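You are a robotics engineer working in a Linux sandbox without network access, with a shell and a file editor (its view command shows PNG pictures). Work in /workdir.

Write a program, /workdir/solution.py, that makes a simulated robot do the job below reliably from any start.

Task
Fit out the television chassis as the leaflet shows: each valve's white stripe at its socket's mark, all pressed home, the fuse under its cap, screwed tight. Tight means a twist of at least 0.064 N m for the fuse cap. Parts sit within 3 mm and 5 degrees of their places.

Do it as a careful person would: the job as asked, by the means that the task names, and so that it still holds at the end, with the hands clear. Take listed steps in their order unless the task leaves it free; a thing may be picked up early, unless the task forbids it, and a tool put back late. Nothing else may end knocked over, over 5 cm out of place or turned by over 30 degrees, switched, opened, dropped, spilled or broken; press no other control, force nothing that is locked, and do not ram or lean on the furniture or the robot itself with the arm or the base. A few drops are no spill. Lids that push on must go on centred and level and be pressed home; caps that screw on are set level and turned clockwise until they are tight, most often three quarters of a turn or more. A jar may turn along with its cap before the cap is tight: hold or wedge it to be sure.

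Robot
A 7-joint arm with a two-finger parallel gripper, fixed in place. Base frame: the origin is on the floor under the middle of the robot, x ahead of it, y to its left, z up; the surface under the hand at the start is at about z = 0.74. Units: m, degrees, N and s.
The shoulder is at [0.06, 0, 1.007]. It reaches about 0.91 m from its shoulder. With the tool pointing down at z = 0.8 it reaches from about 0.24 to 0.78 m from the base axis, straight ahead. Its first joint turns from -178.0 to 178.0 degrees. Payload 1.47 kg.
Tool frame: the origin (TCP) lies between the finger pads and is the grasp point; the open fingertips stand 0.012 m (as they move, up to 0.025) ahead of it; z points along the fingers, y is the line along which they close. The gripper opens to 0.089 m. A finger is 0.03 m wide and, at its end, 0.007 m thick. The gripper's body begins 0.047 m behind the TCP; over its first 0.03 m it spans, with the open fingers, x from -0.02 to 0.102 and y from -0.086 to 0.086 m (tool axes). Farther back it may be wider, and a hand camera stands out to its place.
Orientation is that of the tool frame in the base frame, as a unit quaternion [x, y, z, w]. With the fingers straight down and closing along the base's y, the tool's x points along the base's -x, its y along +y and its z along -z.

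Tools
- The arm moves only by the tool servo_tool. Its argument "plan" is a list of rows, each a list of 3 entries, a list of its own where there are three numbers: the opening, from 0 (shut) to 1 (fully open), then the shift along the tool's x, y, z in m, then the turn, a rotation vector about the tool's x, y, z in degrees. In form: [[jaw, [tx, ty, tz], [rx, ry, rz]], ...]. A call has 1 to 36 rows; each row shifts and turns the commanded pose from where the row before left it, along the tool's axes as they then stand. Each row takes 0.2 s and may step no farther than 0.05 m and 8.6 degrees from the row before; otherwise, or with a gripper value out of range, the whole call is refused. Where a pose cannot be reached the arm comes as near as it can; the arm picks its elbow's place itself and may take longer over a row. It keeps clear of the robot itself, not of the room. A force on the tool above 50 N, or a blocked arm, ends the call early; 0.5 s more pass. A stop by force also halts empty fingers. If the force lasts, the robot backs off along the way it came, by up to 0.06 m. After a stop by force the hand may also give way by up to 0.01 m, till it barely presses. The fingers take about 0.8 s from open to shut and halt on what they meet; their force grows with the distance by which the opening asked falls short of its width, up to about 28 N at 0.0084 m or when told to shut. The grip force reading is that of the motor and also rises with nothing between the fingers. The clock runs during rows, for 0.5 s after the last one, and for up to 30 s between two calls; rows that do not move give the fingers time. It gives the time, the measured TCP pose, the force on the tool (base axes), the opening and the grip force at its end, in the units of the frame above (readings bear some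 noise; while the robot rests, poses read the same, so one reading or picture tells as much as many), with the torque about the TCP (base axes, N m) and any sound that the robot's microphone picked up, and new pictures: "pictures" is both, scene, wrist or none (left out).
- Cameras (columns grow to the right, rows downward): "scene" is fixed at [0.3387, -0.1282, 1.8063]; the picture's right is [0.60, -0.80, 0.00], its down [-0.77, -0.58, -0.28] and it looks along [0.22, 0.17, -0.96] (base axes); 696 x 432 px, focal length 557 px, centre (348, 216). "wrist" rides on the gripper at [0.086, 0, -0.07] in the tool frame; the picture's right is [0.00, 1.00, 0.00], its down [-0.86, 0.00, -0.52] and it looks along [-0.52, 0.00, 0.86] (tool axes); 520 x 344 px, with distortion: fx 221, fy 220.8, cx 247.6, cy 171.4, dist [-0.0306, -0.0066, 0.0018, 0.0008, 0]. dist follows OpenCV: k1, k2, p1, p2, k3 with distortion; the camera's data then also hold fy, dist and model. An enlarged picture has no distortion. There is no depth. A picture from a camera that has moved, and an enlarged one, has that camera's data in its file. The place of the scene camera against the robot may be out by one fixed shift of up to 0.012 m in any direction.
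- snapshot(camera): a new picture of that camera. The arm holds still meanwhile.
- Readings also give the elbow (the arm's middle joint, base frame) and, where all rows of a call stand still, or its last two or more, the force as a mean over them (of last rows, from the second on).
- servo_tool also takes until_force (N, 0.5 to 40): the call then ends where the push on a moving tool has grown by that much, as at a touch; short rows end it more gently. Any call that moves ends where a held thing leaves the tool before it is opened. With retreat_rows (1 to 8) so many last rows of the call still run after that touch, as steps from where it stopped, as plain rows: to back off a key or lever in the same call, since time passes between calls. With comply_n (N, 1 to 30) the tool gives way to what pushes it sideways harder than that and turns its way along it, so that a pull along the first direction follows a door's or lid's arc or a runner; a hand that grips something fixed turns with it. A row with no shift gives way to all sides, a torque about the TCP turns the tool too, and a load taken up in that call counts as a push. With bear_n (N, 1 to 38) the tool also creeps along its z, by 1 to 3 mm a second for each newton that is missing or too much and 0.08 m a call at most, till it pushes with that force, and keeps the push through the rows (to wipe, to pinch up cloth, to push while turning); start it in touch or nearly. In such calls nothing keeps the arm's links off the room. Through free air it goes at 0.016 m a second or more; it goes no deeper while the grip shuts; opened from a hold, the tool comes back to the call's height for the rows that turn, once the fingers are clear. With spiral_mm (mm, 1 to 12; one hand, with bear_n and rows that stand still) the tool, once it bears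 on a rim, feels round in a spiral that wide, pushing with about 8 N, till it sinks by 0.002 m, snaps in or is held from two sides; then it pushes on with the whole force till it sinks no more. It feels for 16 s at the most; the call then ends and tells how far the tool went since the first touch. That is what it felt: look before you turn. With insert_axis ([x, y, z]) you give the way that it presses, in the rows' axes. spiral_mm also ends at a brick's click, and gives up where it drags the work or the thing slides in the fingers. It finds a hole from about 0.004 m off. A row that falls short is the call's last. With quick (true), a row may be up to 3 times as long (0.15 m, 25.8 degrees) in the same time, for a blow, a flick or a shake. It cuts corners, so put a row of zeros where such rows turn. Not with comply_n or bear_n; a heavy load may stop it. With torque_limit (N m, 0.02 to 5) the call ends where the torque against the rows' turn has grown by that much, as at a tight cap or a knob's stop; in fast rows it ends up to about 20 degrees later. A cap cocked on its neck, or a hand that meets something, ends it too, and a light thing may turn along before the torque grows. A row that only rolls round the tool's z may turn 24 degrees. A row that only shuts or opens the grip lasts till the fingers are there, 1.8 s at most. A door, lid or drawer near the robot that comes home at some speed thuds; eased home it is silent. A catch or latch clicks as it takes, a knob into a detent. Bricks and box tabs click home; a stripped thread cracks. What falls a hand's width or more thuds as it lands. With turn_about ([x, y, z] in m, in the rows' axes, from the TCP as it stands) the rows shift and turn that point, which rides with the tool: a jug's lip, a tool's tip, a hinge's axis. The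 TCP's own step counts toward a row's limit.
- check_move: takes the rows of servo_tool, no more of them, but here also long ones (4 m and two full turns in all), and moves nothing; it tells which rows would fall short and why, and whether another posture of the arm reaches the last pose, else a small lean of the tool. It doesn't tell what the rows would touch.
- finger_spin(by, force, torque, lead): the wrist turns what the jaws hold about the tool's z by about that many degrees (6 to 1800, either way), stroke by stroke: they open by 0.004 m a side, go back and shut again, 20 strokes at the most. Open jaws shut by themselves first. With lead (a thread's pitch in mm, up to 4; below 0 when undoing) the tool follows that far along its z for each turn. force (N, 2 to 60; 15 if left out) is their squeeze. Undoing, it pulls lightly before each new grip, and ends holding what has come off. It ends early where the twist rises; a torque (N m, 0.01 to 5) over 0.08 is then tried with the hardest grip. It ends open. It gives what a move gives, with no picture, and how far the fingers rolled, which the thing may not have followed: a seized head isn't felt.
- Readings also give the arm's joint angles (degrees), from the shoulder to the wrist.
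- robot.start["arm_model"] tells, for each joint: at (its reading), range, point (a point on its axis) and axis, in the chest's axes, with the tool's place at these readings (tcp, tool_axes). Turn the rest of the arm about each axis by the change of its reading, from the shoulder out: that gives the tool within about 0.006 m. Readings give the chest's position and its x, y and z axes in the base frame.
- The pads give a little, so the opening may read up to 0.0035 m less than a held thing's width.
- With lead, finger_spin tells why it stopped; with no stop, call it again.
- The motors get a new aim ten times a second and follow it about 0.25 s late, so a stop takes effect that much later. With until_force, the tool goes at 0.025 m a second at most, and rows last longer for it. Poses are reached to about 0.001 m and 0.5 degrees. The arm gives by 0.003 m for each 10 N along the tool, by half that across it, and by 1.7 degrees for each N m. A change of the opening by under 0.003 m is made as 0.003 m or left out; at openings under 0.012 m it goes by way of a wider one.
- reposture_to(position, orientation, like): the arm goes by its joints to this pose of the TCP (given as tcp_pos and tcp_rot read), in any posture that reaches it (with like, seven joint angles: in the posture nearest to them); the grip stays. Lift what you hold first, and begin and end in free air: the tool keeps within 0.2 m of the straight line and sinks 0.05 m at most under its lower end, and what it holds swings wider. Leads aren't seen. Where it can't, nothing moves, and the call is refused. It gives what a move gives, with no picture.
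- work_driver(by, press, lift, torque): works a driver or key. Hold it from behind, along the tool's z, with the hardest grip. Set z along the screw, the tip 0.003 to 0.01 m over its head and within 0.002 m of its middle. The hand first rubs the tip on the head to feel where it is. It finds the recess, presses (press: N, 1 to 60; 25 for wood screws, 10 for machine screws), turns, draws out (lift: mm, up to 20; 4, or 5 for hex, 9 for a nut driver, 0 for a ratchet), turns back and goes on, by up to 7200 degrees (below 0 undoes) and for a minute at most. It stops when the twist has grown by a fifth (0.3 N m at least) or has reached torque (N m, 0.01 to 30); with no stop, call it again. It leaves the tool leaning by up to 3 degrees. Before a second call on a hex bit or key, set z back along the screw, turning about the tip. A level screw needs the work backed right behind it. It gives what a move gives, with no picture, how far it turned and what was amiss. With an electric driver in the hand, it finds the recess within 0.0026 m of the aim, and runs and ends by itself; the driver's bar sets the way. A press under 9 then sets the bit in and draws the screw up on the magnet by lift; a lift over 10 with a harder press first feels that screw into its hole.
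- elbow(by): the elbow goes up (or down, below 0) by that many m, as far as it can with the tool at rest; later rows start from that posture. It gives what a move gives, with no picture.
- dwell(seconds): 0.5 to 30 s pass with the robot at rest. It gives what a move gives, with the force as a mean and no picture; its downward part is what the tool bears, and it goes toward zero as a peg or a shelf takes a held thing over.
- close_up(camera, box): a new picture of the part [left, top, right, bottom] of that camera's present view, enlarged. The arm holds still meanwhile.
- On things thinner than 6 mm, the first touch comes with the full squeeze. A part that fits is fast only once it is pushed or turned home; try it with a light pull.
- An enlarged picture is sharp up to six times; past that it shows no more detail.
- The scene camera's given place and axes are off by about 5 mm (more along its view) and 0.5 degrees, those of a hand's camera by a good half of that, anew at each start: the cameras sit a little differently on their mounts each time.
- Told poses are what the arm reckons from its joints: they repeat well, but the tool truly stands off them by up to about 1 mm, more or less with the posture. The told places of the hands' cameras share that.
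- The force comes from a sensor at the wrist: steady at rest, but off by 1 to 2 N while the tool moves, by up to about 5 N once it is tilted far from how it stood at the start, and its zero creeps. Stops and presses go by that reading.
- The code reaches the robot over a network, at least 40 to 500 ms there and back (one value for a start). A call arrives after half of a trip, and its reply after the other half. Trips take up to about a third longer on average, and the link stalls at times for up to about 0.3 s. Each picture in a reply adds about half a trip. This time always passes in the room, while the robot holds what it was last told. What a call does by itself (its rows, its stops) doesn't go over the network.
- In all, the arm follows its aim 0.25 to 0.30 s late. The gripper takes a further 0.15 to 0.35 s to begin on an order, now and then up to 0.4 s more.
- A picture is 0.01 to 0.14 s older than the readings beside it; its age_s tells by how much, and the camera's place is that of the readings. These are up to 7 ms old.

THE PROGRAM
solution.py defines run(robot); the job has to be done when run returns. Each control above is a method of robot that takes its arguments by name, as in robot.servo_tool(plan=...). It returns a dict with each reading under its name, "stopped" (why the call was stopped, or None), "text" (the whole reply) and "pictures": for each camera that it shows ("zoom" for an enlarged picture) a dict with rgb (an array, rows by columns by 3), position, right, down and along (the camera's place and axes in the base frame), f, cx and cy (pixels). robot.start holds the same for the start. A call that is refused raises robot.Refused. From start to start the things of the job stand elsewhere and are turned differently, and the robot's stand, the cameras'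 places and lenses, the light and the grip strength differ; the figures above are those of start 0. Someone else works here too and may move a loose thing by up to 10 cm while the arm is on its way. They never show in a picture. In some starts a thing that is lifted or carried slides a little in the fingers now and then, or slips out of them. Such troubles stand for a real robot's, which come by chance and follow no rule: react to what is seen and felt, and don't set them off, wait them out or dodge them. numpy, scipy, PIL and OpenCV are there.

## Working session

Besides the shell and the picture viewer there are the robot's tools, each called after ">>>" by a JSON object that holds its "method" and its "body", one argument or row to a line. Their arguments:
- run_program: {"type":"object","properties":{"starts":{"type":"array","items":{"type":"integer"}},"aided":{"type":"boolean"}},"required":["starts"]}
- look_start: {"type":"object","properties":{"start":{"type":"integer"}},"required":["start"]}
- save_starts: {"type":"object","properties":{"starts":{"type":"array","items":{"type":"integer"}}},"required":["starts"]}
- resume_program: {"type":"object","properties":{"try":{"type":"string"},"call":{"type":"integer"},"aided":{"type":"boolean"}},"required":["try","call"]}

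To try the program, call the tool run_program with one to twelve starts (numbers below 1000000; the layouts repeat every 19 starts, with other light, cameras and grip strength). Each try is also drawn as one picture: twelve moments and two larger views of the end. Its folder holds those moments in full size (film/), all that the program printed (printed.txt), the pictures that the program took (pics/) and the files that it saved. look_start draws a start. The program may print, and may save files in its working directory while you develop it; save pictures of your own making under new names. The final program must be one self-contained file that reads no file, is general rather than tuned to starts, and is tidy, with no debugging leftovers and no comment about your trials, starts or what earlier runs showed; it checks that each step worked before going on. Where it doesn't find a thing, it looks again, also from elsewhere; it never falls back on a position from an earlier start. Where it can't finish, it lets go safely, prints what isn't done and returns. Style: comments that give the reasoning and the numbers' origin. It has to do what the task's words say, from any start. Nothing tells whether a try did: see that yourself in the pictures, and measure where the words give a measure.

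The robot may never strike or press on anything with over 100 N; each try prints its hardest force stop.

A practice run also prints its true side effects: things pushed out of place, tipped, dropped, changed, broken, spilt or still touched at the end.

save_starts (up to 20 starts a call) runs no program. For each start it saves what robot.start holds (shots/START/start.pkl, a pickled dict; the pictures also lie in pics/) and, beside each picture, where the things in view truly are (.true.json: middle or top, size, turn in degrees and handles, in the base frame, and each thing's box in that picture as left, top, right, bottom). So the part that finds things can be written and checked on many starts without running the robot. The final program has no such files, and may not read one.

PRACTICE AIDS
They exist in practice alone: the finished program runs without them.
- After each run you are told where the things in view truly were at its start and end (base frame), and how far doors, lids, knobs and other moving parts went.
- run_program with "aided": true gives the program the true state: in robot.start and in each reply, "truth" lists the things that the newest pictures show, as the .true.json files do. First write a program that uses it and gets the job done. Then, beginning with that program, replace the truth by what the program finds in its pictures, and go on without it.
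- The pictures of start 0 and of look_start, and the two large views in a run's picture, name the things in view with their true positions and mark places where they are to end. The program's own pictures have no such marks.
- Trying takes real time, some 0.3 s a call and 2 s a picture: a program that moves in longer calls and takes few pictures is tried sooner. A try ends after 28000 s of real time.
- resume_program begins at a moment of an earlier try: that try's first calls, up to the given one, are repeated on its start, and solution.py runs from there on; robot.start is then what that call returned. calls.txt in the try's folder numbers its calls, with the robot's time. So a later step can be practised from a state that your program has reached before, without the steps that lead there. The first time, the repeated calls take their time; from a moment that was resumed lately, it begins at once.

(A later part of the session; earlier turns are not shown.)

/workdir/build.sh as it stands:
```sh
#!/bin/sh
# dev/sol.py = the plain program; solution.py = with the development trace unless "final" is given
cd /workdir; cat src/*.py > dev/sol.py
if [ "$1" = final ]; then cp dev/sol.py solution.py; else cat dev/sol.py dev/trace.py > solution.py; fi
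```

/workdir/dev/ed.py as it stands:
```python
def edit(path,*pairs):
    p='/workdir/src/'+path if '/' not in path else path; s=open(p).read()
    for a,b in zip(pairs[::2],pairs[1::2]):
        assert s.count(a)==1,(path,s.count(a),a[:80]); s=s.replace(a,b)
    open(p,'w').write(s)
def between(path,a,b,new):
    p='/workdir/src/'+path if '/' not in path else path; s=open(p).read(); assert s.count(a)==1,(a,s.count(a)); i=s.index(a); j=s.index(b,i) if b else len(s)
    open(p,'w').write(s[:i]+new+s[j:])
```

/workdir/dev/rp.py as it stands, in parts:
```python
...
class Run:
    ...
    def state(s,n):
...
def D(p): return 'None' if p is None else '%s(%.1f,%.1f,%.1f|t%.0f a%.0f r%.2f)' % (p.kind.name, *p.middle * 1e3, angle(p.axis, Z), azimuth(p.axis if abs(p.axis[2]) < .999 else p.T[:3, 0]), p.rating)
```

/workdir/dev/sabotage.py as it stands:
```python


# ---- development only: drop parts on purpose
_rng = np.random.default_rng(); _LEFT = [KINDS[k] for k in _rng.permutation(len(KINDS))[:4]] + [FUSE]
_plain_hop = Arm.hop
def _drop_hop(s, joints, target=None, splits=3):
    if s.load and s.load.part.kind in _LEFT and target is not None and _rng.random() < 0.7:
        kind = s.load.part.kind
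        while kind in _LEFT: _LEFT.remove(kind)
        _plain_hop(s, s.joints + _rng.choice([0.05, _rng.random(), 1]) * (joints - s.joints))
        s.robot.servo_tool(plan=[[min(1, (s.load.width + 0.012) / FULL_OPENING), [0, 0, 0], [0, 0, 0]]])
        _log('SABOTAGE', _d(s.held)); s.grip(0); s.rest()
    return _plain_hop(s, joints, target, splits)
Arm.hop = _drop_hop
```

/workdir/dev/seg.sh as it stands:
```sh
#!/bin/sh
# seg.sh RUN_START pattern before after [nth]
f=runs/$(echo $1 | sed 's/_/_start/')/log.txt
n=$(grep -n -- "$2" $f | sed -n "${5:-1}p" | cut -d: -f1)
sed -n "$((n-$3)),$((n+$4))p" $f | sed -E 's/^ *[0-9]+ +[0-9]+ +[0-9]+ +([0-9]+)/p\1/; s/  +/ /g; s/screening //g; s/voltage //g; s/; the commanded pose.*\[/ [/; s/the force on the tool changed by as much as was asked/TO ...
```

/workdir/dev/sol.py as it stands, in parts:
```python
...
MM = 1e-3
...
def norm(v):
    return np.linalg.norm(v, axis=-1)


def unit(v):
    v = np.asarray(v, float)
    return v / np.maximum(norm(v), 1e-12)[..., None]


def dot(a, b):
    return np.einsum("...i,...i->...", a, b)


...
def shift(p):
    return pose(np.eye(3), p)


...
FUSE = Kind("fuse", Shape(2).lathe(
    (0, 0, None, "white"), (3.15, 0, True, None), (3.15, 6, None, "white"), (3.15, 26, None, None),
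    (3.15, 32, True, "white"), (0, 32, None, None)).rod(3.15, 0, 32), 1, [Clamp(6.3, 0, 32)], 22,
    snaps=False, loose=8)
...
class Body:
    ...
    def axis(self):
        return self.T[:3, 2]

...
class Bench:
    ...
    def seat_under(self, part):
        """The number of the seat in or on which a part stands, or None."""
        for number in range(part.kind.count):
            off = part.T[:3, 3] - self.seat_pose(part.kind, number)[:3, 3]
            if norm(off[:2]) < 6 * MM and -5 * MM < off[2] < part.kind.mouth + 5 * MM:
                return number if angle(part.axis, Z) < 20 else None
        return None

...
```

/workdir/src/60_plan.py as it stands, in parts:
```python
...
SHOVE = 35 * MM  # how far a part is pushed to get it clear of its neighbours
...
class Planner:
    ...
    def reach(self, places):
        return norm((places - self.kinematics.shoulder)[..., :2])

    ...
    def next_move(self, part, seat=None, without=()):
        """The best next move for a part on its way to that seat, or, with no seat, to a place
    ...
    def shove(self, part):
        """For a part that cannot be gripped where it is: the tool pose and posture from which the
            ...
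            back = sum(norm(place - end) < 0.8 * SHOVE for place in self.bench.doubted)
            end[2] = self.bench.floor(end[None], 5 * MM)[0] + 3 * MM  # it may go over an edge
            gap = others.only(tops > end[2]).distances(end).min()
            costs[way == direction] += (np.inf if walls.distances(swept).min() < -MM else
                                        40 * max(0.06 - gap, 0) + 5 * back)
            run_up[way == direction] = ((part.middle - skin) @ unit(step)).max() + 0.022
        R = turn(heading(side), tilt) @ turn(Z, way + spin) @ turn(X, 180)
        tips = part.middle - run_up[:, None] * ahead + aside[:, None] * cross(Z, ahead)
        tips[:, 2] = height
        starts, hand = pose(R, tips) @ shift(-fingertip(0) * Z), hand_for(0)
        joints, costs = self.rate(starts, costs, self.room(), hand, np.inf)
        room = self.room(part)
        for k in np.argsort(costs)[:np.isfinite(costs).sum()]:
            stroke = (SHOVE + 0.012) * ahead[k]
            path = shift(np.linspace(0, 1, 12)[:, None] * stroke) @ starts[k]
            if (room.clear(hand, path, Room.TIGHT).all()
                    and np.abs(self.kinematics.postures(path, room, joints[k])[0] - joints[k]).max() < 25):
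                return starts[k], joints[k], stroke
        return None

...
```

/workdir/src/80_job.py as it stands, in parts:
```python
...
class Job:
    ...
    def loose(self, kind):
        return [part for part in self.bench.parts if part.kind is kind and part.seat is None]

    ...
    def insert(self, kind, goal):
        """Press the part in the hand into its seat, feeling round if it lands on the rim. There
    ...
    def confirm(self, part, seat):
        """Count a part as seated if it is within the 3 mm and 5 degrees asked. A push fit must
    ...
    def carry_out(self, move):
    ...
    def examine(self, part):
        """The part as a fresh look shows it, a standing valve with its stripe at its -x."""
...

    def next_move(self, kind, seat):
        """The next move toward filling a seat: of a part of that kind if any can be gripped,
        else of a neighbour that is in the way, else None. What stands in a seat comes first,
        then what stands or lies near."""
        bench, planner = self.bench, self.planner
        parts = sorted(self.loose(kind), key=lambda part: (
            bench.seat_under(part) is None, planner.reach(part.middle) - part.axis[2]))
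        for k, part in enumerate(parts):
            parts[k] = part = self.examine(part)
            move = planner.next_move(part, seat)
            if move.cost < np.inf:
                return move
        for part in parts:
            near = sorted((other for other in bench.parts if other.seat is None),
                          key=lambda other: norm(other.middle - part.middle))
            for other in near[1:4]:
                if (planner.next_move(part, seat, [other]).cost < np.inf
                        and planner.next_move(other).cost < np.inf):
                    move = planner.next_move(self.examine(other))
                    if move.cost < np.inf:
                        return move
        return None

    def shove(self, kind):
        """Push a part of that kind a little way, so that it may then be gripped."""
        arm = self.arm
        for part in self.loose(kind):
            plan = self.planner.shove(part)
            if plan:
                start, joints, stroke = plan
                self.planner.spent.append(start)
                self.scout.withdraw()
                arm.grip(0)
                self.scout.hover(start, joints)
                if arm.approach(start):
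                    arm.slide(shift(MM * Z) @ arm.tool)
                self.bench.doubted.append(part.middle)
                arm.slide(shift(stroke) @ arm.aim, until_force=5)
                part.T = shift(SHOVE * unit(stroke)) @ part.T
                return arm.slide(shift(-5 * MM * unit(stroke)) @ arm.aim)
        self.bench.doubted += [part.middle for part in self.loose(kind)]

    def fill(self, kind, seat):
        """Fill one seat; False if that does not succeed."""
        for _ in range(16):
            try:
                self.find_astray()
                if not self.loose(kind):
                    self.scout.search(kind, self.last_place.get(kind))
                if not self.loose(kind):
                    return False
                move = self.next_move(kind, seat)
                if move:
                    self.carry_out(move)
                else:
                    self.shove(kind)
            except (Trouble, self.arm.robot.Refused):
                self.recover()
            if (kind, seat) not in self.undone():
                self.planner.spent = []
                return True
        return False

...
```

>>> {"method": "run_program", "body": {
  "starts": [17,18,53,7,11],
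  "aided": true
}}

```text
start 17: the program ran to its end; ended at 3415 s after 2283 calls; force stops 0; side effects: none; picture: runs/025_start17/film.png
truly, at the start (base frame, m): short valve middle [0.496, 0.31, 0.783], turned -90.0 degrees; short valve middle [0.56, 0.38, 0.783], turned -90.0 degrees; short valve middle [0.624, 0.31, 0.783], turned -30.0 degrees; short valve middle [0.554, 0.556, 0.754], turned 76.0 degrees; tall valve middle [0.56, 0.31, 0.794], turned -140.0 degrees; tall valve middle [0.624, 0.38, 0.794], turned -90.0 degrees; fat valve middle [0.688, 0.38, 0.799], turned -90.0 degrees; screening can middle [0.567, -0.292, 0.767], turned -90.0 degrees; screening can middle [0.608, -0.195, 0.767], turned 128.0 degrees; screening can middle [0.632, -0.137, 0.784], turned -90.0 degrees; screening can middle [0.697, -0.137, 0.784], turned -90.0 degrees; valve top cap middle [0.662, -0.192, 0.756], turned -30.0 degrees; round knob middle [0.484, -0.148, 0.757], turned 177.0 degrees; round knob middle [0.509, -0.226, 0.757], turned -170.0 degrees; voltage selector middle [0.628, -0.304, 0.751], turned 98.0 degrees; fuse cap middle [0.43, -0.286, 0.751], turned -95.0 degrees
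truly, at the end (base frame, m): cartridge fuse middle [0.511, 0.211, 0.8], turned -98.0 degrees; short valve middle [0.564, -0.067, 0.819], turned -90.0 degrees; short valve middle [0.564, -0.001, 0.819], turned -90.0 degrees; short valve middle [0.564, 0.067, 0.819], turned -90.0 degrees; short valve middle [0.564, 0.135, 0.819], turned -90.0 degrees; tall valve middle [0.632, -0.067, 0.83], turned -90.0 degrees; tall valve middle [0.632, -0.001, 0.83], turned -90.0 degrees; fat valve middle [0.632, 0.085, 0.834], turned -89.0 degrees; screening can middle [0.564, 0.135, 0.821], turned 45.0 degrees; screening can middle [0.564, -0.001, 0.821], turned 15.0 degrees; screening can middle [0.564, 0.067, 0.821], turned 88.0 degrees; screening can middle [0.564, -0.067, 0.821], turned -32.0 degrees; valve top cap middle [0.632, 0.085, 0.882], turned 79.0 degrees; round knob middle [0.484, -0.148, 0.757], turned 177.0 degrees; round knob middle [0.509, -0.226, 0.757], turned -170.0 degrees; voltage selector middle [0.5, 0.135, 0.8], turned 90.0 degrees
not done: fuse
not done: fuse cap
not done: knob
troubles: the tall valve does not come down freely; the fat valve has swung round in the fin; the screening can has left the fingers; the fuse has left the fingers; the fuse has gone
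mem 626 MB real 1825 s, clock 3415, calls 2283, pics 539, undone 4

start 18: the program ran to its end; ended at 2645 s after 1874 calls; force stops 0; side effects: none; picture: runs/025_start18/film.png
truly, at the start (base frame, m): cartridge fuse middle [0.737, -0.26, 0.764], turned -90.0 degrees; short valve middle [0.546, 0.31, 0.783], turned -90.0 degrees; short valve middle [0.61, 0.38, 0.783], turned -90.0 degrees; short valve middle [0.674, 0.31, 0.783], turned -30.0 degrees; short valve middle [0.565, 0.52, 0.754], turned -103.0 degrees; tall valve middle [0.61, 0.31, 0.794], turned -140.0 degrees; tall valve middle [0.624, 0.494, 0.755], turned -63.0 degrees; fat valve middle [0.71, 0.434, 0.767], turned -73.0 degrees; screening can middle [0.612, -0.137, 0.784], turned -90.0 degrees; screening can middle [0.614, -0.279, 0.767], turned -105.0 degrees; screening can middle [0.682, -0.137, 0.784], turned -90.0 degrees; screening can middle [0.757, -0.011, 0.767], turned -56.0 degrees; valve top cap middle [0.74, -0.219, 0.756], turned 132.0 degrees; round knob middle [0.536, -0.305, 0.749], turned -46.0 degrees; round knob middle [0.554, -0.145, 0.757], turned 160.0 degrees; voltage selector middle [0.611, -0.222, 0.755], turned -98.0 degrees
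truly, at the end (base frame, m): short valve middle [0.614, -0.067, 0.819], turned -90.0 degrees; short valve middle [0.614, -0.001, 0.819], turned -89.0 degrees; short valve middle [0.614, 0.067, 0.819], turned -90.0 degrees; short valve middle [0.614, 0.135, 0.818], turned -90.0 degrees; tall valve middle [0.682, -0.067, 0.83], turned -90.0 degrees; tall valve middle [0.682, -0.001, 0.83], turned -90.0 degrees; fat valve middle [0.682, 0.085, 0.834], turned -90.0 degrees; screening can middle [0.615, -0.001, 0.821], turned -32.0 degrees; screening can middle [0.615, 0.135, 0.821], turned -44.0 degrees; screening can middle [0.615, 0.067, 0.821], turned -13.0 degrees; screening can middle [0.615, -0.067, 0.821], turned 10.0 degrees; valve top cap middle [0.682, 0.085, 0.882], turned -131.0 degrees; round knob middle [0.536, -0.305, 0.749], turned -46.0 degrees; round knob middle [0.554, -0.145, 0.757], turned 160.0 degrees; voltage selector middle [0.818, 0.769, 0.747], turned 135.0 degrees; fuse cap middle [0.542, -0.258, 0.759], turned 90.0 degrees
not done: voltage selector
not done: fuse
not done: fuse cap
not done: knob
troubles: the tall valve has left the fingers; the fat valve has left the fingers; the voltage selector has left the finger
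mem 592 MB real 1395 s, clock 2644, calls 1874, pics 445, undone 5

start 53: the program ran to its end; ended at 4014 s after 2259 calls; force stops 0; side effects: none; picture: runs/025_start53/film.png
truly, at the start (base frame, m): short valve middle [0.496, 0.21, 0.783], turned -90.0 degrees; short valve middle [0.605, 0.397, 0.754], turned -132.0 degrees; short valve middle [0.624, 0.21, 0.783], turned -30.0 degrees; short valve middle [0.431, 0.247, 0.754], turned 173.0 degrees; tall valve middle [0.56, 0.21, 0.794], turned -140.0 degrees; tall valve middle [0.624, 0.28, 0.794], turned -90.0 degrees; fat valve middle [0.688, 0.28, 0.799], turned -90.0 degrees; screening can middle [0.562, -0.237, 0.784], turned -90.0 degrees; screening can middle [0.614, -0.419, 0.759], turned -98.0 degrees; screening can middle [0.712, -0.171, 0.767], turned 15.0 degrees; screening can middle [0.668, -0.236, 0.767], turned 111.0 degrees; valve top cap middle [0.722, -0.325, 0.756], turned 116.0 degrees; round knob middle [0.451, -0.226, 0.755], turned 86.0 degrees; round knob middle [0.636, -0.306, 0.757], turned -96.0 degrees; voltage selector middle [0.543, -0.358, 0.755], turned -53.0 degrees; fuse cap middle [0.492, -0.358, 0.759], turned 90.0 degrees
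truly, at the end (base frame, m): cartridge fuse middle [0.555, 0.164, 0.751], turned 114.0 degrees; short valve middle [0.564, -0.032, 0.818], turned -90.0 degrees; short valve middle [0.564, 0.036, 0.819], turned -90.0 degrees; short valve middle [0.564, -0.166, 0.818], turned -90.0 degrees; short valve middle [0.564, -0.1, 0.819], turned -90.0 degrees; tall valve middle [0.632, -0.166, 0.83], turned -89.0 degrees; tall valve middle [0.632, -0.1, 0.83], turned -90.0 degrees; fat valve middle [0.632, -0.014, 0.834], turned -89.0 degrees; screening can middle [0.564, -0.166, 0.821], turned -8.0 degrees; screening can middle [0.564, 0.036, 0.821], turned -26.0 degrees; screening can middle [0.564, -0.1, 0.821], turned -103.0 degrees; screening can middle [0.564, -0.032, 0.821], turned -33.0 degrees; valve top cap middle [0.632, -0.014, 0.882], turned 122.0 degrees; round knob middle [0.45, -0.226, 0.755], turned 90.0 degrees; round knob middle [0.636, -0.305, 0.757], turned -96.0 degrees; voltage selector middle [0.5, 0.036, 0.8], turned -90.0 degrees
not done: fuse
not done: fuse cap
not done: knob
troubles: the short valve has left the fingers; the screening can has swung round in the; the voltage selector has left the finger; the fuse has left the fingers; the fuse has gone; no free way for the arm
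mem 637 MB real 2098 s, clock 4012, calls 2259, pics 555, undone 4

start 7: the program ran to its end; ended at 3032 s after 2248 calls; force stops 0; side effects: none; picture: runs/025_start7/film.png
truly, at the start (base frame, m): short valve middle [0.383, 0.303, 0.754], turned -13.0 degrees; short valve middle [0.596, 0.5, 0.754], turned -100.0 degrees; short valve middle [0.624, 0.31, 0.783], turned -30.0 degrees; short valve middle [0.471, 0.431, 0.762], turned -119.0 degrees; tall valve middle [0.56, 0.31, 0.794], turned -140.0 degrees; tall valve middle [0.624, 0.38, 0.794], turned -90.0 degrees; fat valve middle [0.678, 0.434, 0.766], turned 86.0 degrees; screening can middle [0.696, -0.183, 0.767], turned -138.0 degrees; screening can middle [0.545, -0.166, 0.767], turned 112.0 degrees; screening can middle [0.701, 0.042, 0.767], turned 96.0 degrees; screening can middle [0.706, -0.094, 0.767], turned -134.0 degrees; valve top cap middle [0.746, -0.232, 0.749], turned 99.0 degrees; round knob middle [0.492, -0.137, 0.757], turned -90.0 degrees; round knob middle [0.479, -0.232, 0.757], turned -176.0 degrees; voltage selector middle [0.581, -0.257, 0.755], turned -75.0 degrees; fuse cap middle [0.489, -0.31, 0.751], turned 1.0 degrees
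truly, at the end (base frame, m): cartridge fuse middle [0.578, 0.259, 0.751], turned -45.0 degrees; short valve middle [0.564, -0.001, 0.819], turned -90.0 degrees; short valve middle [0.564, 0.135, 0.819], turned -90.0 degrees; short valve middle [0.564, -0.067, 0.819], turned -90.0 degrees; short valve middle [0.564, 0.067, 0.819], turned -89.0 degrees; tall valve middle [0.632, -0.067, 0.83], turned -90.0 degrees; tall valve middle [0.632, -0.001, 0.83], turned -90.0 degrees; fat valve middle [0.632, 0.085, 0.834], turned -92.0 degrees; screening can middle [0.564, 0.135, 0.821], turned 45.0 degrees; screening can middle [0.564, 0.067, 0.821], turned 44.0 degrees; screening can middle [0.564, -0.001, 0.821], turned -67.0 degrees; screening can middle [0.564, -0.067, 0.821], turned 108.0 degrees; valve top cap middle [0.633, 0.085, 0.882], turned -44.0 degrees; round knob middle [0.494, -0.136, 0.757], turned -89.0 degrees; round knob middle [0.54, -0.253, 0.757], turned -171.0 degrees; voltage selector middle [0.5, 0.134, 0.8], turned 90.0 degrees
not done: fuse
not done: fuse cap
not done: knob
troubles: the screening can has left the fingers; the fat valve has left the fingers; the fuse has left the fingers; the fuse has gone
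mem 717 MB real 1784 s, clock 3032, calls 2248, pics 548, undone 4

start 11: the program ran to its end; ended at 3447 s after 2387 calls; force stops 0; side effects: none; picture: runs/025_start11/film.png
truly, at the start (base frame, m): short valve middle [0.496, 0.31, 0.783], turned -90.0 degrees; short valve middle [0.56, 0.38, 0.783], turned -90.0 degrees; short valve middle [0.624, 0.31, 0.783], turned -30.0 degrees; short valve middle [0.503, 0.434, 0.762], turned -86.0 degrees; tall valve middle [0.56, 0.31, 0.794], turned -140.0 degrees; tall valve middle [0.66, 0.524, 0.755], turned -111.0 degrees; fat valve middle [0.71, 0.466, 0.762], turned 32.0 degrees; screening can middle [0.494, -0.165, 0.767], turned -9.0 degrees; screening can middle [0.562, -0.267, 0.767], turned 87.0 degrees; screening can middle [0.712, -0.081, 0.767], turned -139.0 degrees; screening can middle [0.709, 0.049, 0.767], turned 173.0 degrees; valve top cap middle [0.679, -0.16, 0.756], turned 37.0 degrees; round knob middle [0.733, -0.216, 0.756], turned -171.0 degrees; round knob middle [0.669, -0.309, 0.749], turned 81.0 degrees; voltage selector middle [0.663, -0.199, 0.755], turned 5.0 degrees; fuse cap middle [0.467, -0.218, 0.759], turned 54.0 degrees
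truly, at the end (base frame, m): short valve middle [0.564, -0.067, 0.818], turned -90.0 degrees; short valve middle [0.564, -0.001, 0.819], turned -89.0 degrees; short valve middle [0.564, 0.067, 0.819], turned -92.0 degrees; short valve middle [0.564, 0.135, 0.819], turned -90.0 degrees; tall valve middle [0.633, -0.067, 0.83], turned -90.0 degrees; tall valve middle [0.632, -0.001, 0.83], turned -90.0 degrees; fat valve middle [0.632, 0.085, 0.834], turned -90.0 degrees; screening can middle [0.564, 0.067, 0.821], turned 25.0 degrees; screening can middle [0.564, 0.135, 0.821], turned -2.0 degrees; screening can middle [0.564, -0.001, 0.821], turned -5.0 degrees; screening can middle [0.565, -0.067, 0.821], turned 99.0 degrees; valve top cap middle [0.632, 0.085, 0.882], turned 19.0 degrees; round knob middle [0.5, 0.015, 0.798], turned 125.0 degrees; round knob middle [0.501, -0.06, 0.798], turned 149.0 degrees; voltage selector middle [0.5, 0.135, 0.8], turned 90.0 degrees; fuse cap middle [0.511, 0.21, 0.811], turned 97.0 degrees
troubles: the tall valve has left the fingers; the tall valve is not where it was; the tall valve has gone; the fat valve has swung round in the fin; the fat valve has swung round in the fin; the fuse cap has left the fingers; the fuse cap does not find its seat; the fuse cap does not find its seat; the knob has left the fingers
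mem 578 MB real 2084 s, clock 3447, calls 2387, pics 475, undone 0
```

```bash
cd /workdir; grep -h TROUBLE runs/019_start*/log.txt runs/02[1-3]_start*/log.txt | cut -c21-90 | sed 's/s[0-9]* //' | sort | uniq -c | sort -rn; for s in 17 53 7; do echo == $s; dev/seg.sh 025_$s "SABOTAGE fuse(" 3 16 | cut -c1-190; done
```

```text
     10 TROUBLE the screening can has gone 
      6 TROUBLE the short valve is not where it was 
      4 TROUBLE the tall valve is not right in its seat 
      3 TROUBLE the voltage selector has swung round in the fingers 
      3 TROUBLE the screening can is not where it was 
      2 TROUBLE the short valve is not right in its seat 
      2 TROUBLE the fingers met something on the way to the voltage selec
      2 TROUBLE the fat valve is not right in its seat 
      1 TROUBLE the voltage selector has left the fingers 
      1 TROUBLE the voltage selector does not find its seat 
      1 TROUBLE the short valve has left the fingers 
      1 TROUBLE the short valve has gone 
      1 TROUBLE the short valve does not find its seat 
      1 TROUBLE the short valve does not come down freely 
      1 TROUBLE the screening can has swung round in the fingers 
      1 TROUBLE the fingers met something on the way to the screening can
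      1 TROUBLE stopped in row 3: the force on the tool passed its limit a
== 17
p332 recognise s186 3 fuse(687.1,-258.7,763.6|t0 a-4 r0.54) => fuse(686.9,-258.7,763.6|t0 a-2 r0.53) T[ 0.1 -1.3 0.4] t0 y-90.0
p332 plan s187 fuse(686.9,-258.7,763.6|t0 a-2 r0.53) -> chassis 0 t0 [509.9 211.2 785.6] w6 cost 3.07 pitch 23 tilt 22/23 roll 0 [-15 61 0 53 -22 73 -65] [25 31 0 94 -1 7
p334 picked s188 w 6.5 corr [0. 0. 0.]
p334 SABOTAGE fuse(509.6,211.0,844.4|t0 a-30 r0.00)
p334 TROUBLE s189 the fuse has left the fingers 
p339 collect s190
p342 recognise s191 3 fuse(626.1,-258.7,763.6|t0 a0 r0.00) => None 
p345 recognise s192 3 fuse(688.1,-258.7,763.6|t0 a0 r0.00) => None 
p348 recognise s193 3 fuse(509.9,211.2,801.6|t0 a0 r0.00) => fuse(510.1,211.6,799.6|t0 a2 r0.51) T[ 0.9 -0.6 0.4] t0 y-98.0
p348 collected; missing []
p351 recognise s194 3 fuse(510.1,211.6,799.6|t0 a2 r0.51) => fuse(510.3,211.5,799.7|t0 a2 r0.53) T[ 0.7 -0.5 0.3] t0 y-98.0
p351 plan s195 NONE fuse(510.3,211.5,799.7|t0 a2 r0.53) 11.3s
p351 plan s196 NONE fuse(510.3,211.5,799.7|t0 a2 r0.53) 9.6s
p351 plan s197 NONE fuse(510.3,211.5,799.7|t0 a2 r0.53) 9.9s
p351 plan s198 NONE fuse(510.3,211.5,799.7|t0 a2 r0.53) 9.0s
p351 shove fuse(510.3,211.5,799.7|t0 a2 r0.53) None
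p354 recognise s199 3 fuse(510.3,211.5,799.7|t0 a2 r0.53) => fuse(510.3,211.0,799.7|t0 a-1 r0.46) T[0.7 0. 0.3] t0 y-98.0
p354 plan s200 NONE fuse(510.3,211.0,799.7|t0 a-1 r0.46) 10.9s
p354 plan s201 NONE fuse(510.3,211.0,799.7|t0 a-1 r0.46) 9.2s
p354 plan s202 NONE fuse(510.3,211.0,799.7|t0 a-1 r0.46) 9.0s
== 53
p325 plan s182 fuse(687.3,-358.8,763.1|t0 a1 r0.54) -> chassis 0 t0 [512.2 111.4 785.1] w6 cost 3.10 pitch 23 tilt 23/23 roll 0 [-23 62 0 52 -24 63 -88] [ 13 25 0 103 0 7
p327 picked s183 w 6.0 corr [0. 0. 0.]
p327 ! servo_tool thud None [0.1, -0.6, 0.4]
p327 SABOTAGE fuse(538.0,118.7,977.6|t16 a-166 r0.00)
p327 TROUBLE s184 the fuse has left the fingers 
p332 collect s185
p335 recognise s186 3 fuse(626.4,-358.9,763.1|t0 a0 r0.00) => None 
p338 recognise s187 3 fuse(688.4,-358.9,763.1|t0 a0 r0.00) => None 
p341 recognise s188 3 fuse(512.2,111.4,801.1|t0 a-0 r0.00) => None 
p344 recognise s189 3 fuse(555.3,165.1,750.7|t97 a27 r0.62) => fuse(555.1,165.2,750.2|t90 a23 r0.72) T[-0.1 -1.2 0.8] t90 y114.0
p344 collected; missing []
p347 recognise s190 3 fuse(555.1,165.2,750.2|t90 a23 r0.72) => fuse(555.4,164.9,750.2|t90 a24 r0.79) T[-0.4 -0.9 0.8] t90 y114.0
p347 plan s191 NONE fuse(555.4,164.9,750.2|t90 a24 r0.79) 11.7s
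p347 plan s192 NONE fuse(555.4,164.9,750.2|t90 a24 r0.79) 14.0s
p347 plan s193 NONE fuse(555.4,164.9,750.2|t90 a24 r0.79) 8.5s
p347 plan s194 NONE fuse(555.4,164.9,750.2|t90 a24 r0.79) 8.4s
p347 shove fuse(555.4,164.9,750.2|t90 a24 r0.79) None
p350 recognise s195 3 fuse(555.4,164.9,750.2|t90 a24 r0.79) => fuse(555.3,164.9,750.3|t90 a-156 r0.66) T[-0.3 -0.9 0.7] t90 y114.0
p350 plan s196 NONE fuse(555.3,164.9,750.3|t90 a-156 r0.66) 8.5s
p350 plan s197 NONE fuse(555.3,164.9,750.3|t90 a-156 r0.66) 8.2s
== 7
p335 plan s192 fuse(687.0,-260.1,763.5|t0 a-5 r0.54) -> chassis 0 t0 [511.5 210.1 785.5] w6 cost 3.07 pitch 23 tilt 22/23 roll 0 [-15 62 0 50 -21 75 -63] [25 31 0 94 -1 7
p337 picked s193 w 6.4 corr [0. 0. 0.]
p337 ! servo_tool thud None [0.5, -0.7, -0.1]
p337 SABOTAGE fuse(535.6,221.8,998.1|t18 a-154 r0.00)
p337 TROUBLE s194 the fuse has left the fingers 
p342 collect s195
p345 recognise s196 3 fuse(625.9,-260.2,763.5|t0 a0 r0.00) => None 
p348 recognise s197 3 fuse(687.9,-260.0,763.5|t0 a0 r0.00) => None 
p351 recognise s198 3 fuse(511.5,210.1,801.5|t0 a-0 r0.00) => None 
p354 recognise s199 3 fuse(577.9,258.5,751.8|t81 a-133 r0.57) => fuse(578.2,258.6,750.6|t90 a-135 r0.83) T[-0.2 0.4 0.4] t90 y-45.0
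p354 collected; missing []
p357 recognise s200 3 fuse(578.2,258.6,750.6|t90 a-135 r0.83) => fuse(578.0,258.7,750.7|t90 a-135 r0.85) T[0. 0.3 0.3] t90 y-45.0
p357 plan s201 NONE fuse(578.0,258.7,750.7|t90 a-135 r0.85) 8.8s
p357 plan s202 NONE fuse(578.0,258.7,750.7|t90 a-135 r0.85) 8.8s
p357 plan s203 NONE fuse(578.0,258.7,750.7|t90 a-135 r0.85) 8.3s
p357 plan s204 NONE fuse(578.0,258.7,750.7|t90 a-135 r0.85) 9.1s
p357 shove fuse(578.0,258.7,750.7|t90 a-135 r0.85) None
p360 recognise s205 3 fuse(578.0,258.7,750.7|t90 a-135 r0.85) => fuse(577.9,258.6,750.7|t90 a45 r0.70) T[0.1 0.4 0.3] t90 y-45.0
p360 plan s206 NONE fuse(577.9,258.6,750.7|t90 a45 r0.70) 8.7s
p360 plan s207 NONE fuse(577.9,258.6,750.7|t90 a45 r0.70) 8.4s
```

```bash
cd /workdir; cat src/50_space.py | sed -n 1,125p; cat dev/t59.py | head -30
```

```text
# ---------------------------------------------------------------------------------------------
# The robot's shape and reach, and the free room round it
# ---------------------------------------------------------------------------------------------

FULL_OPENING = 88.9 * MM


def knuckle_angle(opening):
    """Each finger rides on a 55 mm link, which points straight ahead at an opening of 18 mm."""
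    return np.arccos((opening / MM / 2 - 9) / 55)


def fingertip(opening):
    """How far the fingertips stand ahead of the TCP: 12 mm when open, 25 mm at the most."""
    return (55 * np.sin(knuckle_angle(opening)) - 30) * MM


class Hand:
    """Solids that enclose the gripper at all openings from narrow to wide, and points on them.

    Each point has a grade, the least margin that it must keep (see Room): the fingers may come
    closest to things, then their links, then the body, camera and wrist.
    """

    def __init__(self, narrow, wide):
        inner, outer, tip = narrow / MM / 2, wide / MM / 2, fingertip(narrow) / MM
        elbow = 35 + 54.5 * np.cos(knuckle_angle(wide) - np.radians(30))  # 86 mm when open
        fingers, links = Shape(), Shape()
        for side in (1, -1):
            fingers.solid((-16, side * inner, tip - 10), (16, side * (outer + 8), tip))
            fingers.solid((-16, side * inner, tip - 38), (16, side * (outer + 11.5), tip - 10))
            links.solid((-16, side * inner, tip - 53), (16, side * (outer + 20), tip - 38))
            links.solid((-16, side * inner, -47), (16, side * (outer + 34), tip - 53))
        links.solid((-18, -elbow, -100), (18, elbow, min(tip - 62, -47)))
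        body = (Shape().solid((-22, -53, -77), (22, 53, -47)).solid((-38, -53, -150), (38, 53, -77))
                .solid((72, -16, -100), (106, 16, -62)).solid((38, -12, -140), (80, 12, -85))
                .solid((-56, -18, -150), (-38, 18, -81)).rod(58, -180, -150).rod(46, -290, -180))
        self.fingers = Solids.join([fingers.solids, links.solids])
        skins = fingers.solids.skin(7 * MM), links.solids.skin(14 * MM), body.solids.skin(28 * MM)
        self.points = np.concatenate(skins)
        self.grades = np.repeat([0, 1, 2], [len(skin) for skin in skins])

    def holding(self, shape, T):
        """This hand with a shape held at the pose T in the tool's frame."""
        hand, skin = copy.copy(self), apply(T, shape.solids.skin(8 * MM))
        hand.points, hand.grades = np.r_[self.points, skin], np.r_[self.grades, [0] * len(skin)]
        return hand


@functools.cache
def hand_for(opening, play=0):
    return Hand(opening, min(opening + play, FULL_OPENING))


class Room:
    """Free room as maps of heights, one for each margin. Nothing on the bench overhangs, so
    whatever is clear here can also be lifted straight up."""
    CORNER, CELLS = np.array([-0.1, -0.9]), (1300, 1800)  # cells of 1 mm
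    ASIDE, ABOVE = (2, 4, 8, 16, 64), (1, 2, 6, 14, 60)  # margins in mm; the last is the arm's
    TIGHT, SNUG, ROOMY, AIRY, ARM = range(5)

    def __init__(self, outlines, floor, limits):
        """outlines: sets of points, each blocking all under its hull; limits: the same for the
        part of the floor that is free at all."""
        def paint(outline, height):
            corners = ((outline[:, :2] - self.CORNER) / MM - 0.5)[:, ::-1] * 16
            cv2.fillConvexPoly(heights, cv2.convexHull(corners.astype(np.int32)),
                               height / MM * 10, shift=4)

        heights = np.full(self.CELLS, 30000, np.int16)  # in tenths of a mm
        paint(limits, floor)
        for outline in sorted(outlines, key=lambda outline: outline[:, 2].max()):
            paint(outline, outline[:, 2].max())
        octagon = np.ones((5, 5), np.uint8)
        octagon[::4, ::4] = 0
        maps = []
        for aside, above in zip(np.diff((0, *self.ASIDE)), self.ABOVE):
            heights = cv2.dilate(heights, octagon, iterations=int(aside) // 2)
            maps.append(heights + 10 * above)
        self.maps = np.array(maps)

    def above(self, points, grades):
        """How far points lie above all that is within their margins."""
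        cells = ((points[..., :2] - self.CORNER) / MM).astype(np.int32)
        rows, columns = (np.clip(cells[..., k], 0, self.CELLS[k] - 1) for k in (0, 1))
        return points[..., 2] - self.maps[grades, rows, columns] * (MM / 10)

    def clear(self, hand, poses, level, strides=(61, 11, 1)):
        """Which poses of the hand keep at least the margin of that level. A sample of its
        points weeds out most of the others quickly."""
        clear = np.ones(len(poses), bool)
        grades = np.maximum(hand.grades, level)
        for stride in strides:
            left = np.flatnonzero(clear)
            for some in np.array_split(left, len(left) // (500 * stride) + 1):
                points = apply(poses[some], hand.points[::stride])
                clear[some] = self.above(points, grades[::stride]).min(1) > 0
        return clear

    def level(self, hand, poses):
        """The highest level at which each pose is clear, or -1."""
        levels = np.full(len(poses), -1)
        for level in range(self.ARM):
            left = np.flatnonzero(levels == level - 1)
            levels[left] += self.clear(hand, poses[left], level)
        return levels


class Kinematics:
    """The arm as robot.start describes it. The third joint is kept at zero, so that upper arm
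    and forearm lie in one upright plane and the elbow stays high."""

    def __init__(self, start, tool):
        model = start["arm_model"]
        chest = pose(np.transpose(start["chest axes"]), start["chest position"])
        self.start_joints, self.start_tool = np.array(model["at"]), tool
        self.points = apply(chest, np.array(model["point"]))
        self.axes = unit(model["axis"] @ chest[:3, :3].T)
        self.low, self.high = np.array(model["range"]).T + [[6], [-6]]  # room for fine moves
        self.high[3], self.low[5] = 164, -62  # beyond these the hand comes near the arm itself
        self.shoulder, elbow, wrist = self.points[[1, 3, 5]]
        self.upper, self.lower = norm(elbow - self.shoulder), norm(wrist - elbow)
        self.upper_skew = np.radians(angle(elbow - self.shoulder, self.axes[2]))
        self.lower_skew = np.radians(angle(wrist - elbow, self.axes[4]))
        offset = apply(inverse(tool), wrist)[0]
import sys; sys.path.insert(0,'dev')
from ps import *
R=Run('022_5'); b,part=R.state(159); P=R.P
for i in range(9):
    t=time.time(); s=P.shove(part); print(s and (s[0][:3,3]*1e3,s[0][:3,2],s[0][:3,0],s[2]*1e3),time.time()-t)
    if not s: break
    b.doubted.append(part.middle); part.T=shift(SHOVE*unit(s[2]))@part.T; m=P.next_move(part,3); print(D(part),m.cost)
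    if m.cost<np.inf: break
```

```bash
cd /workdir; cat > /tmp/e4.py <<'EOF'
import sys; sys.path.insert(0,'dev')
from ed import *
edit('60_plan.py',
'''        tips[:, 2] = height
''','''        tips[:, 2] = height
        corner = dot(R[:, :, :2], (np.sign(R[:, 2, :2].round(2)) * [-16, -8] * MM)[:, None])
        tips -= corner - dot(corner, ahead)[:, None] * ahead  # the lowest one meets the part
''')
between('80_job.py','    def next_move(self, kind, seat):','    def shove(self, kind):','''    def advance(self, kind, seat):
        """Make one move toward filling a seat: of a part of that kind if any can be gripped,
        else of a neighbour that is in the way, else a shove. What stands in a seat comes first,
        then what stands or lies near."""
        bench, planner = self.bench, self.planner
        parts = sorted(self.loose(kind), key=lambda part: (
            bench.seat_under(part) is None, planner.reach(part.middle) - part.axis[2]))
        for k, part in enumerate(parts):
            parts[k] = part = self.examine(part)
            if kind is FUSE and bench.seat_under(part) is not None:  # too deep to grip again
                return self.confirm(part, seat)
            move = planner.next_move(part, seat)
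            if move.cost < np.inf:
                return self.carry_out(move)
        for part in parts:
            near = sorted((other for other in bench.parts if other.seat is None),
                          key=lambda other: norm(other.middle - part.middle))
            for other in near[1:4]:
                if (norm(other.middle - part.middle) < 0.25
                        and planner.next_move(part, seat, [other]).cost < np.inf
                        and planner.next_move(other).cost < np.inf):
                    move = planner.next_move(self.examine(other))
                    if move.cost < np.inf:
                        return self.carry_out(move)
        return self.shove(kind)

''')
edit('80_job.py','''                move = self.next_move(kind, seat)
                if move:
                    self.carry_out(move)
                else:
                    self.shove(kind)
''','''                self.advance(kind, seat)
''')
EOF
python3 /tmp/e4.py; ./build.sh; cat > dev/t59.py <<'EOF'
import sys; sys.path.insert(0,'dev')
from rp import *
R=Run(sys.argv[1]); b,part=R.state(int(sys.argv[2])); P=R.P
for i in range(9):
    t=time.time(); s=P.shove(part); print(s and (s[0][:3,3]*1e3,s[0][:3,2],s[0][:3,0],s[2]*1e3),'%.1f'%(time.time()-t))
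    if not s: break
    b.doubted.append(part.middle); part.T=shift(SHOVE*unit(s[2]))@part.T; m=P.next_move(part,0); print(D(part),m.cost)
    if m.cost<np.inf: break
EOF
python3 dev/t59.py 025_53 191 & python3 dev/t59.py 025_7 201 > /tmp/o; wait; echo; cat /tmp/o
```

```text
(array([586.01, 168.38, 779.26]), array([ 0.3 , -0.3 , -0.91]), array([0.95, 0.05, 0.3 ]), array([-47.,   0.,   0.])) 0.2
fuse(520.4,164.9,750.2|t90 a24 r0.00) inf
(array([551.01, 168.38, 779.26]), array([ 0.3 , -0.3 , -0.91]), array([0.95, 0.05, 0.3 ]), array([-47.,   0.,   0.])) 0.2
fuse(485.4,164.9,750.2|t90 a24 r0.00) inf
(array([523.26, 165.22, 775.5 ]), array([-0.  , -0.21, -0.98]), array([ 1., -0.,  0.]), array([-47.,   0.,   0.])) 0.2
fuse(450.4,164.9,750.2|t90 a24 r0.00) inf
(array([488.26, 165.22, 775.5 ]), array([-0.  , -0.21, -0.98]), array([ 1., -0.,  0.]), array([-47.,   0.,   0.])) 0.4
fuse(415.4,164.9,750.2|t90 a24 r0.00) 5.19847772368184

(array([613.45, 271.27, 774.24]), array([-0.  , -0.64, -0.77]), array([ 1., -0.,  0.]), array([-47.,   0.,   0.])) 0.2
fuse(543.0,258.7,750.7|t90 a-135 r0.00) inf
(array([578.45, 271.27, 774.24]), array([-0.  , -0.64, -0.77]), array([ 1., -0.,  0.]), array([-47.,   0.,   0.])) 0.2
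fuse(508.0,258.7,750.7|t90 a-135 r0.00) inf
(array([543.45, 261.8 , 774.77]), array([-0., -0., -1.]), array([ 1., -0.,  0.]), array([-47.,   0.,   0.])) 0.1
fuse(473.0,258.7,750.7|t90 a-135 r0.00) inf
(array([508.45, 261.8 , 774.77]), array([-0., -0., -1.]), array([ 1., -0.,  0.]), array([-47.,   0.,   0.])) 0.2
fuse(438.0,258.7,750.7|t90 a-135 r0.00) 5.337222115630461
```

```bash
cd /workdir; sed -e 's/_LEFT = .*/_LEFT = [FUSE, (KNOB, FUSE_CAP, SELECTOR)[_rng.integers(3)]]/' -e 's/_rng.random() < 0.7/True/' dev/sabotage.py > dev/sabotage2.py; cat dev/sabotage2.py | head -8; ./build.sh; cat dev/sabotage2.py >> solution.py; python3 -c "import solution"
```

```text
# ---- development only: drop parts on purpose
_rng = np.random.default_rng(); _LEFT = [FUSE, (KNOB, FUSE_CAP, SELECTOR)[_rng.integers(3)]]
_plain_hop = Arm.hop
def _drop_hop(s, joints, target=None, splits=3):
    if s.load and s.load.part.kind in _LEFT and target is not None and True:
        kind = s.load.part.kind
```

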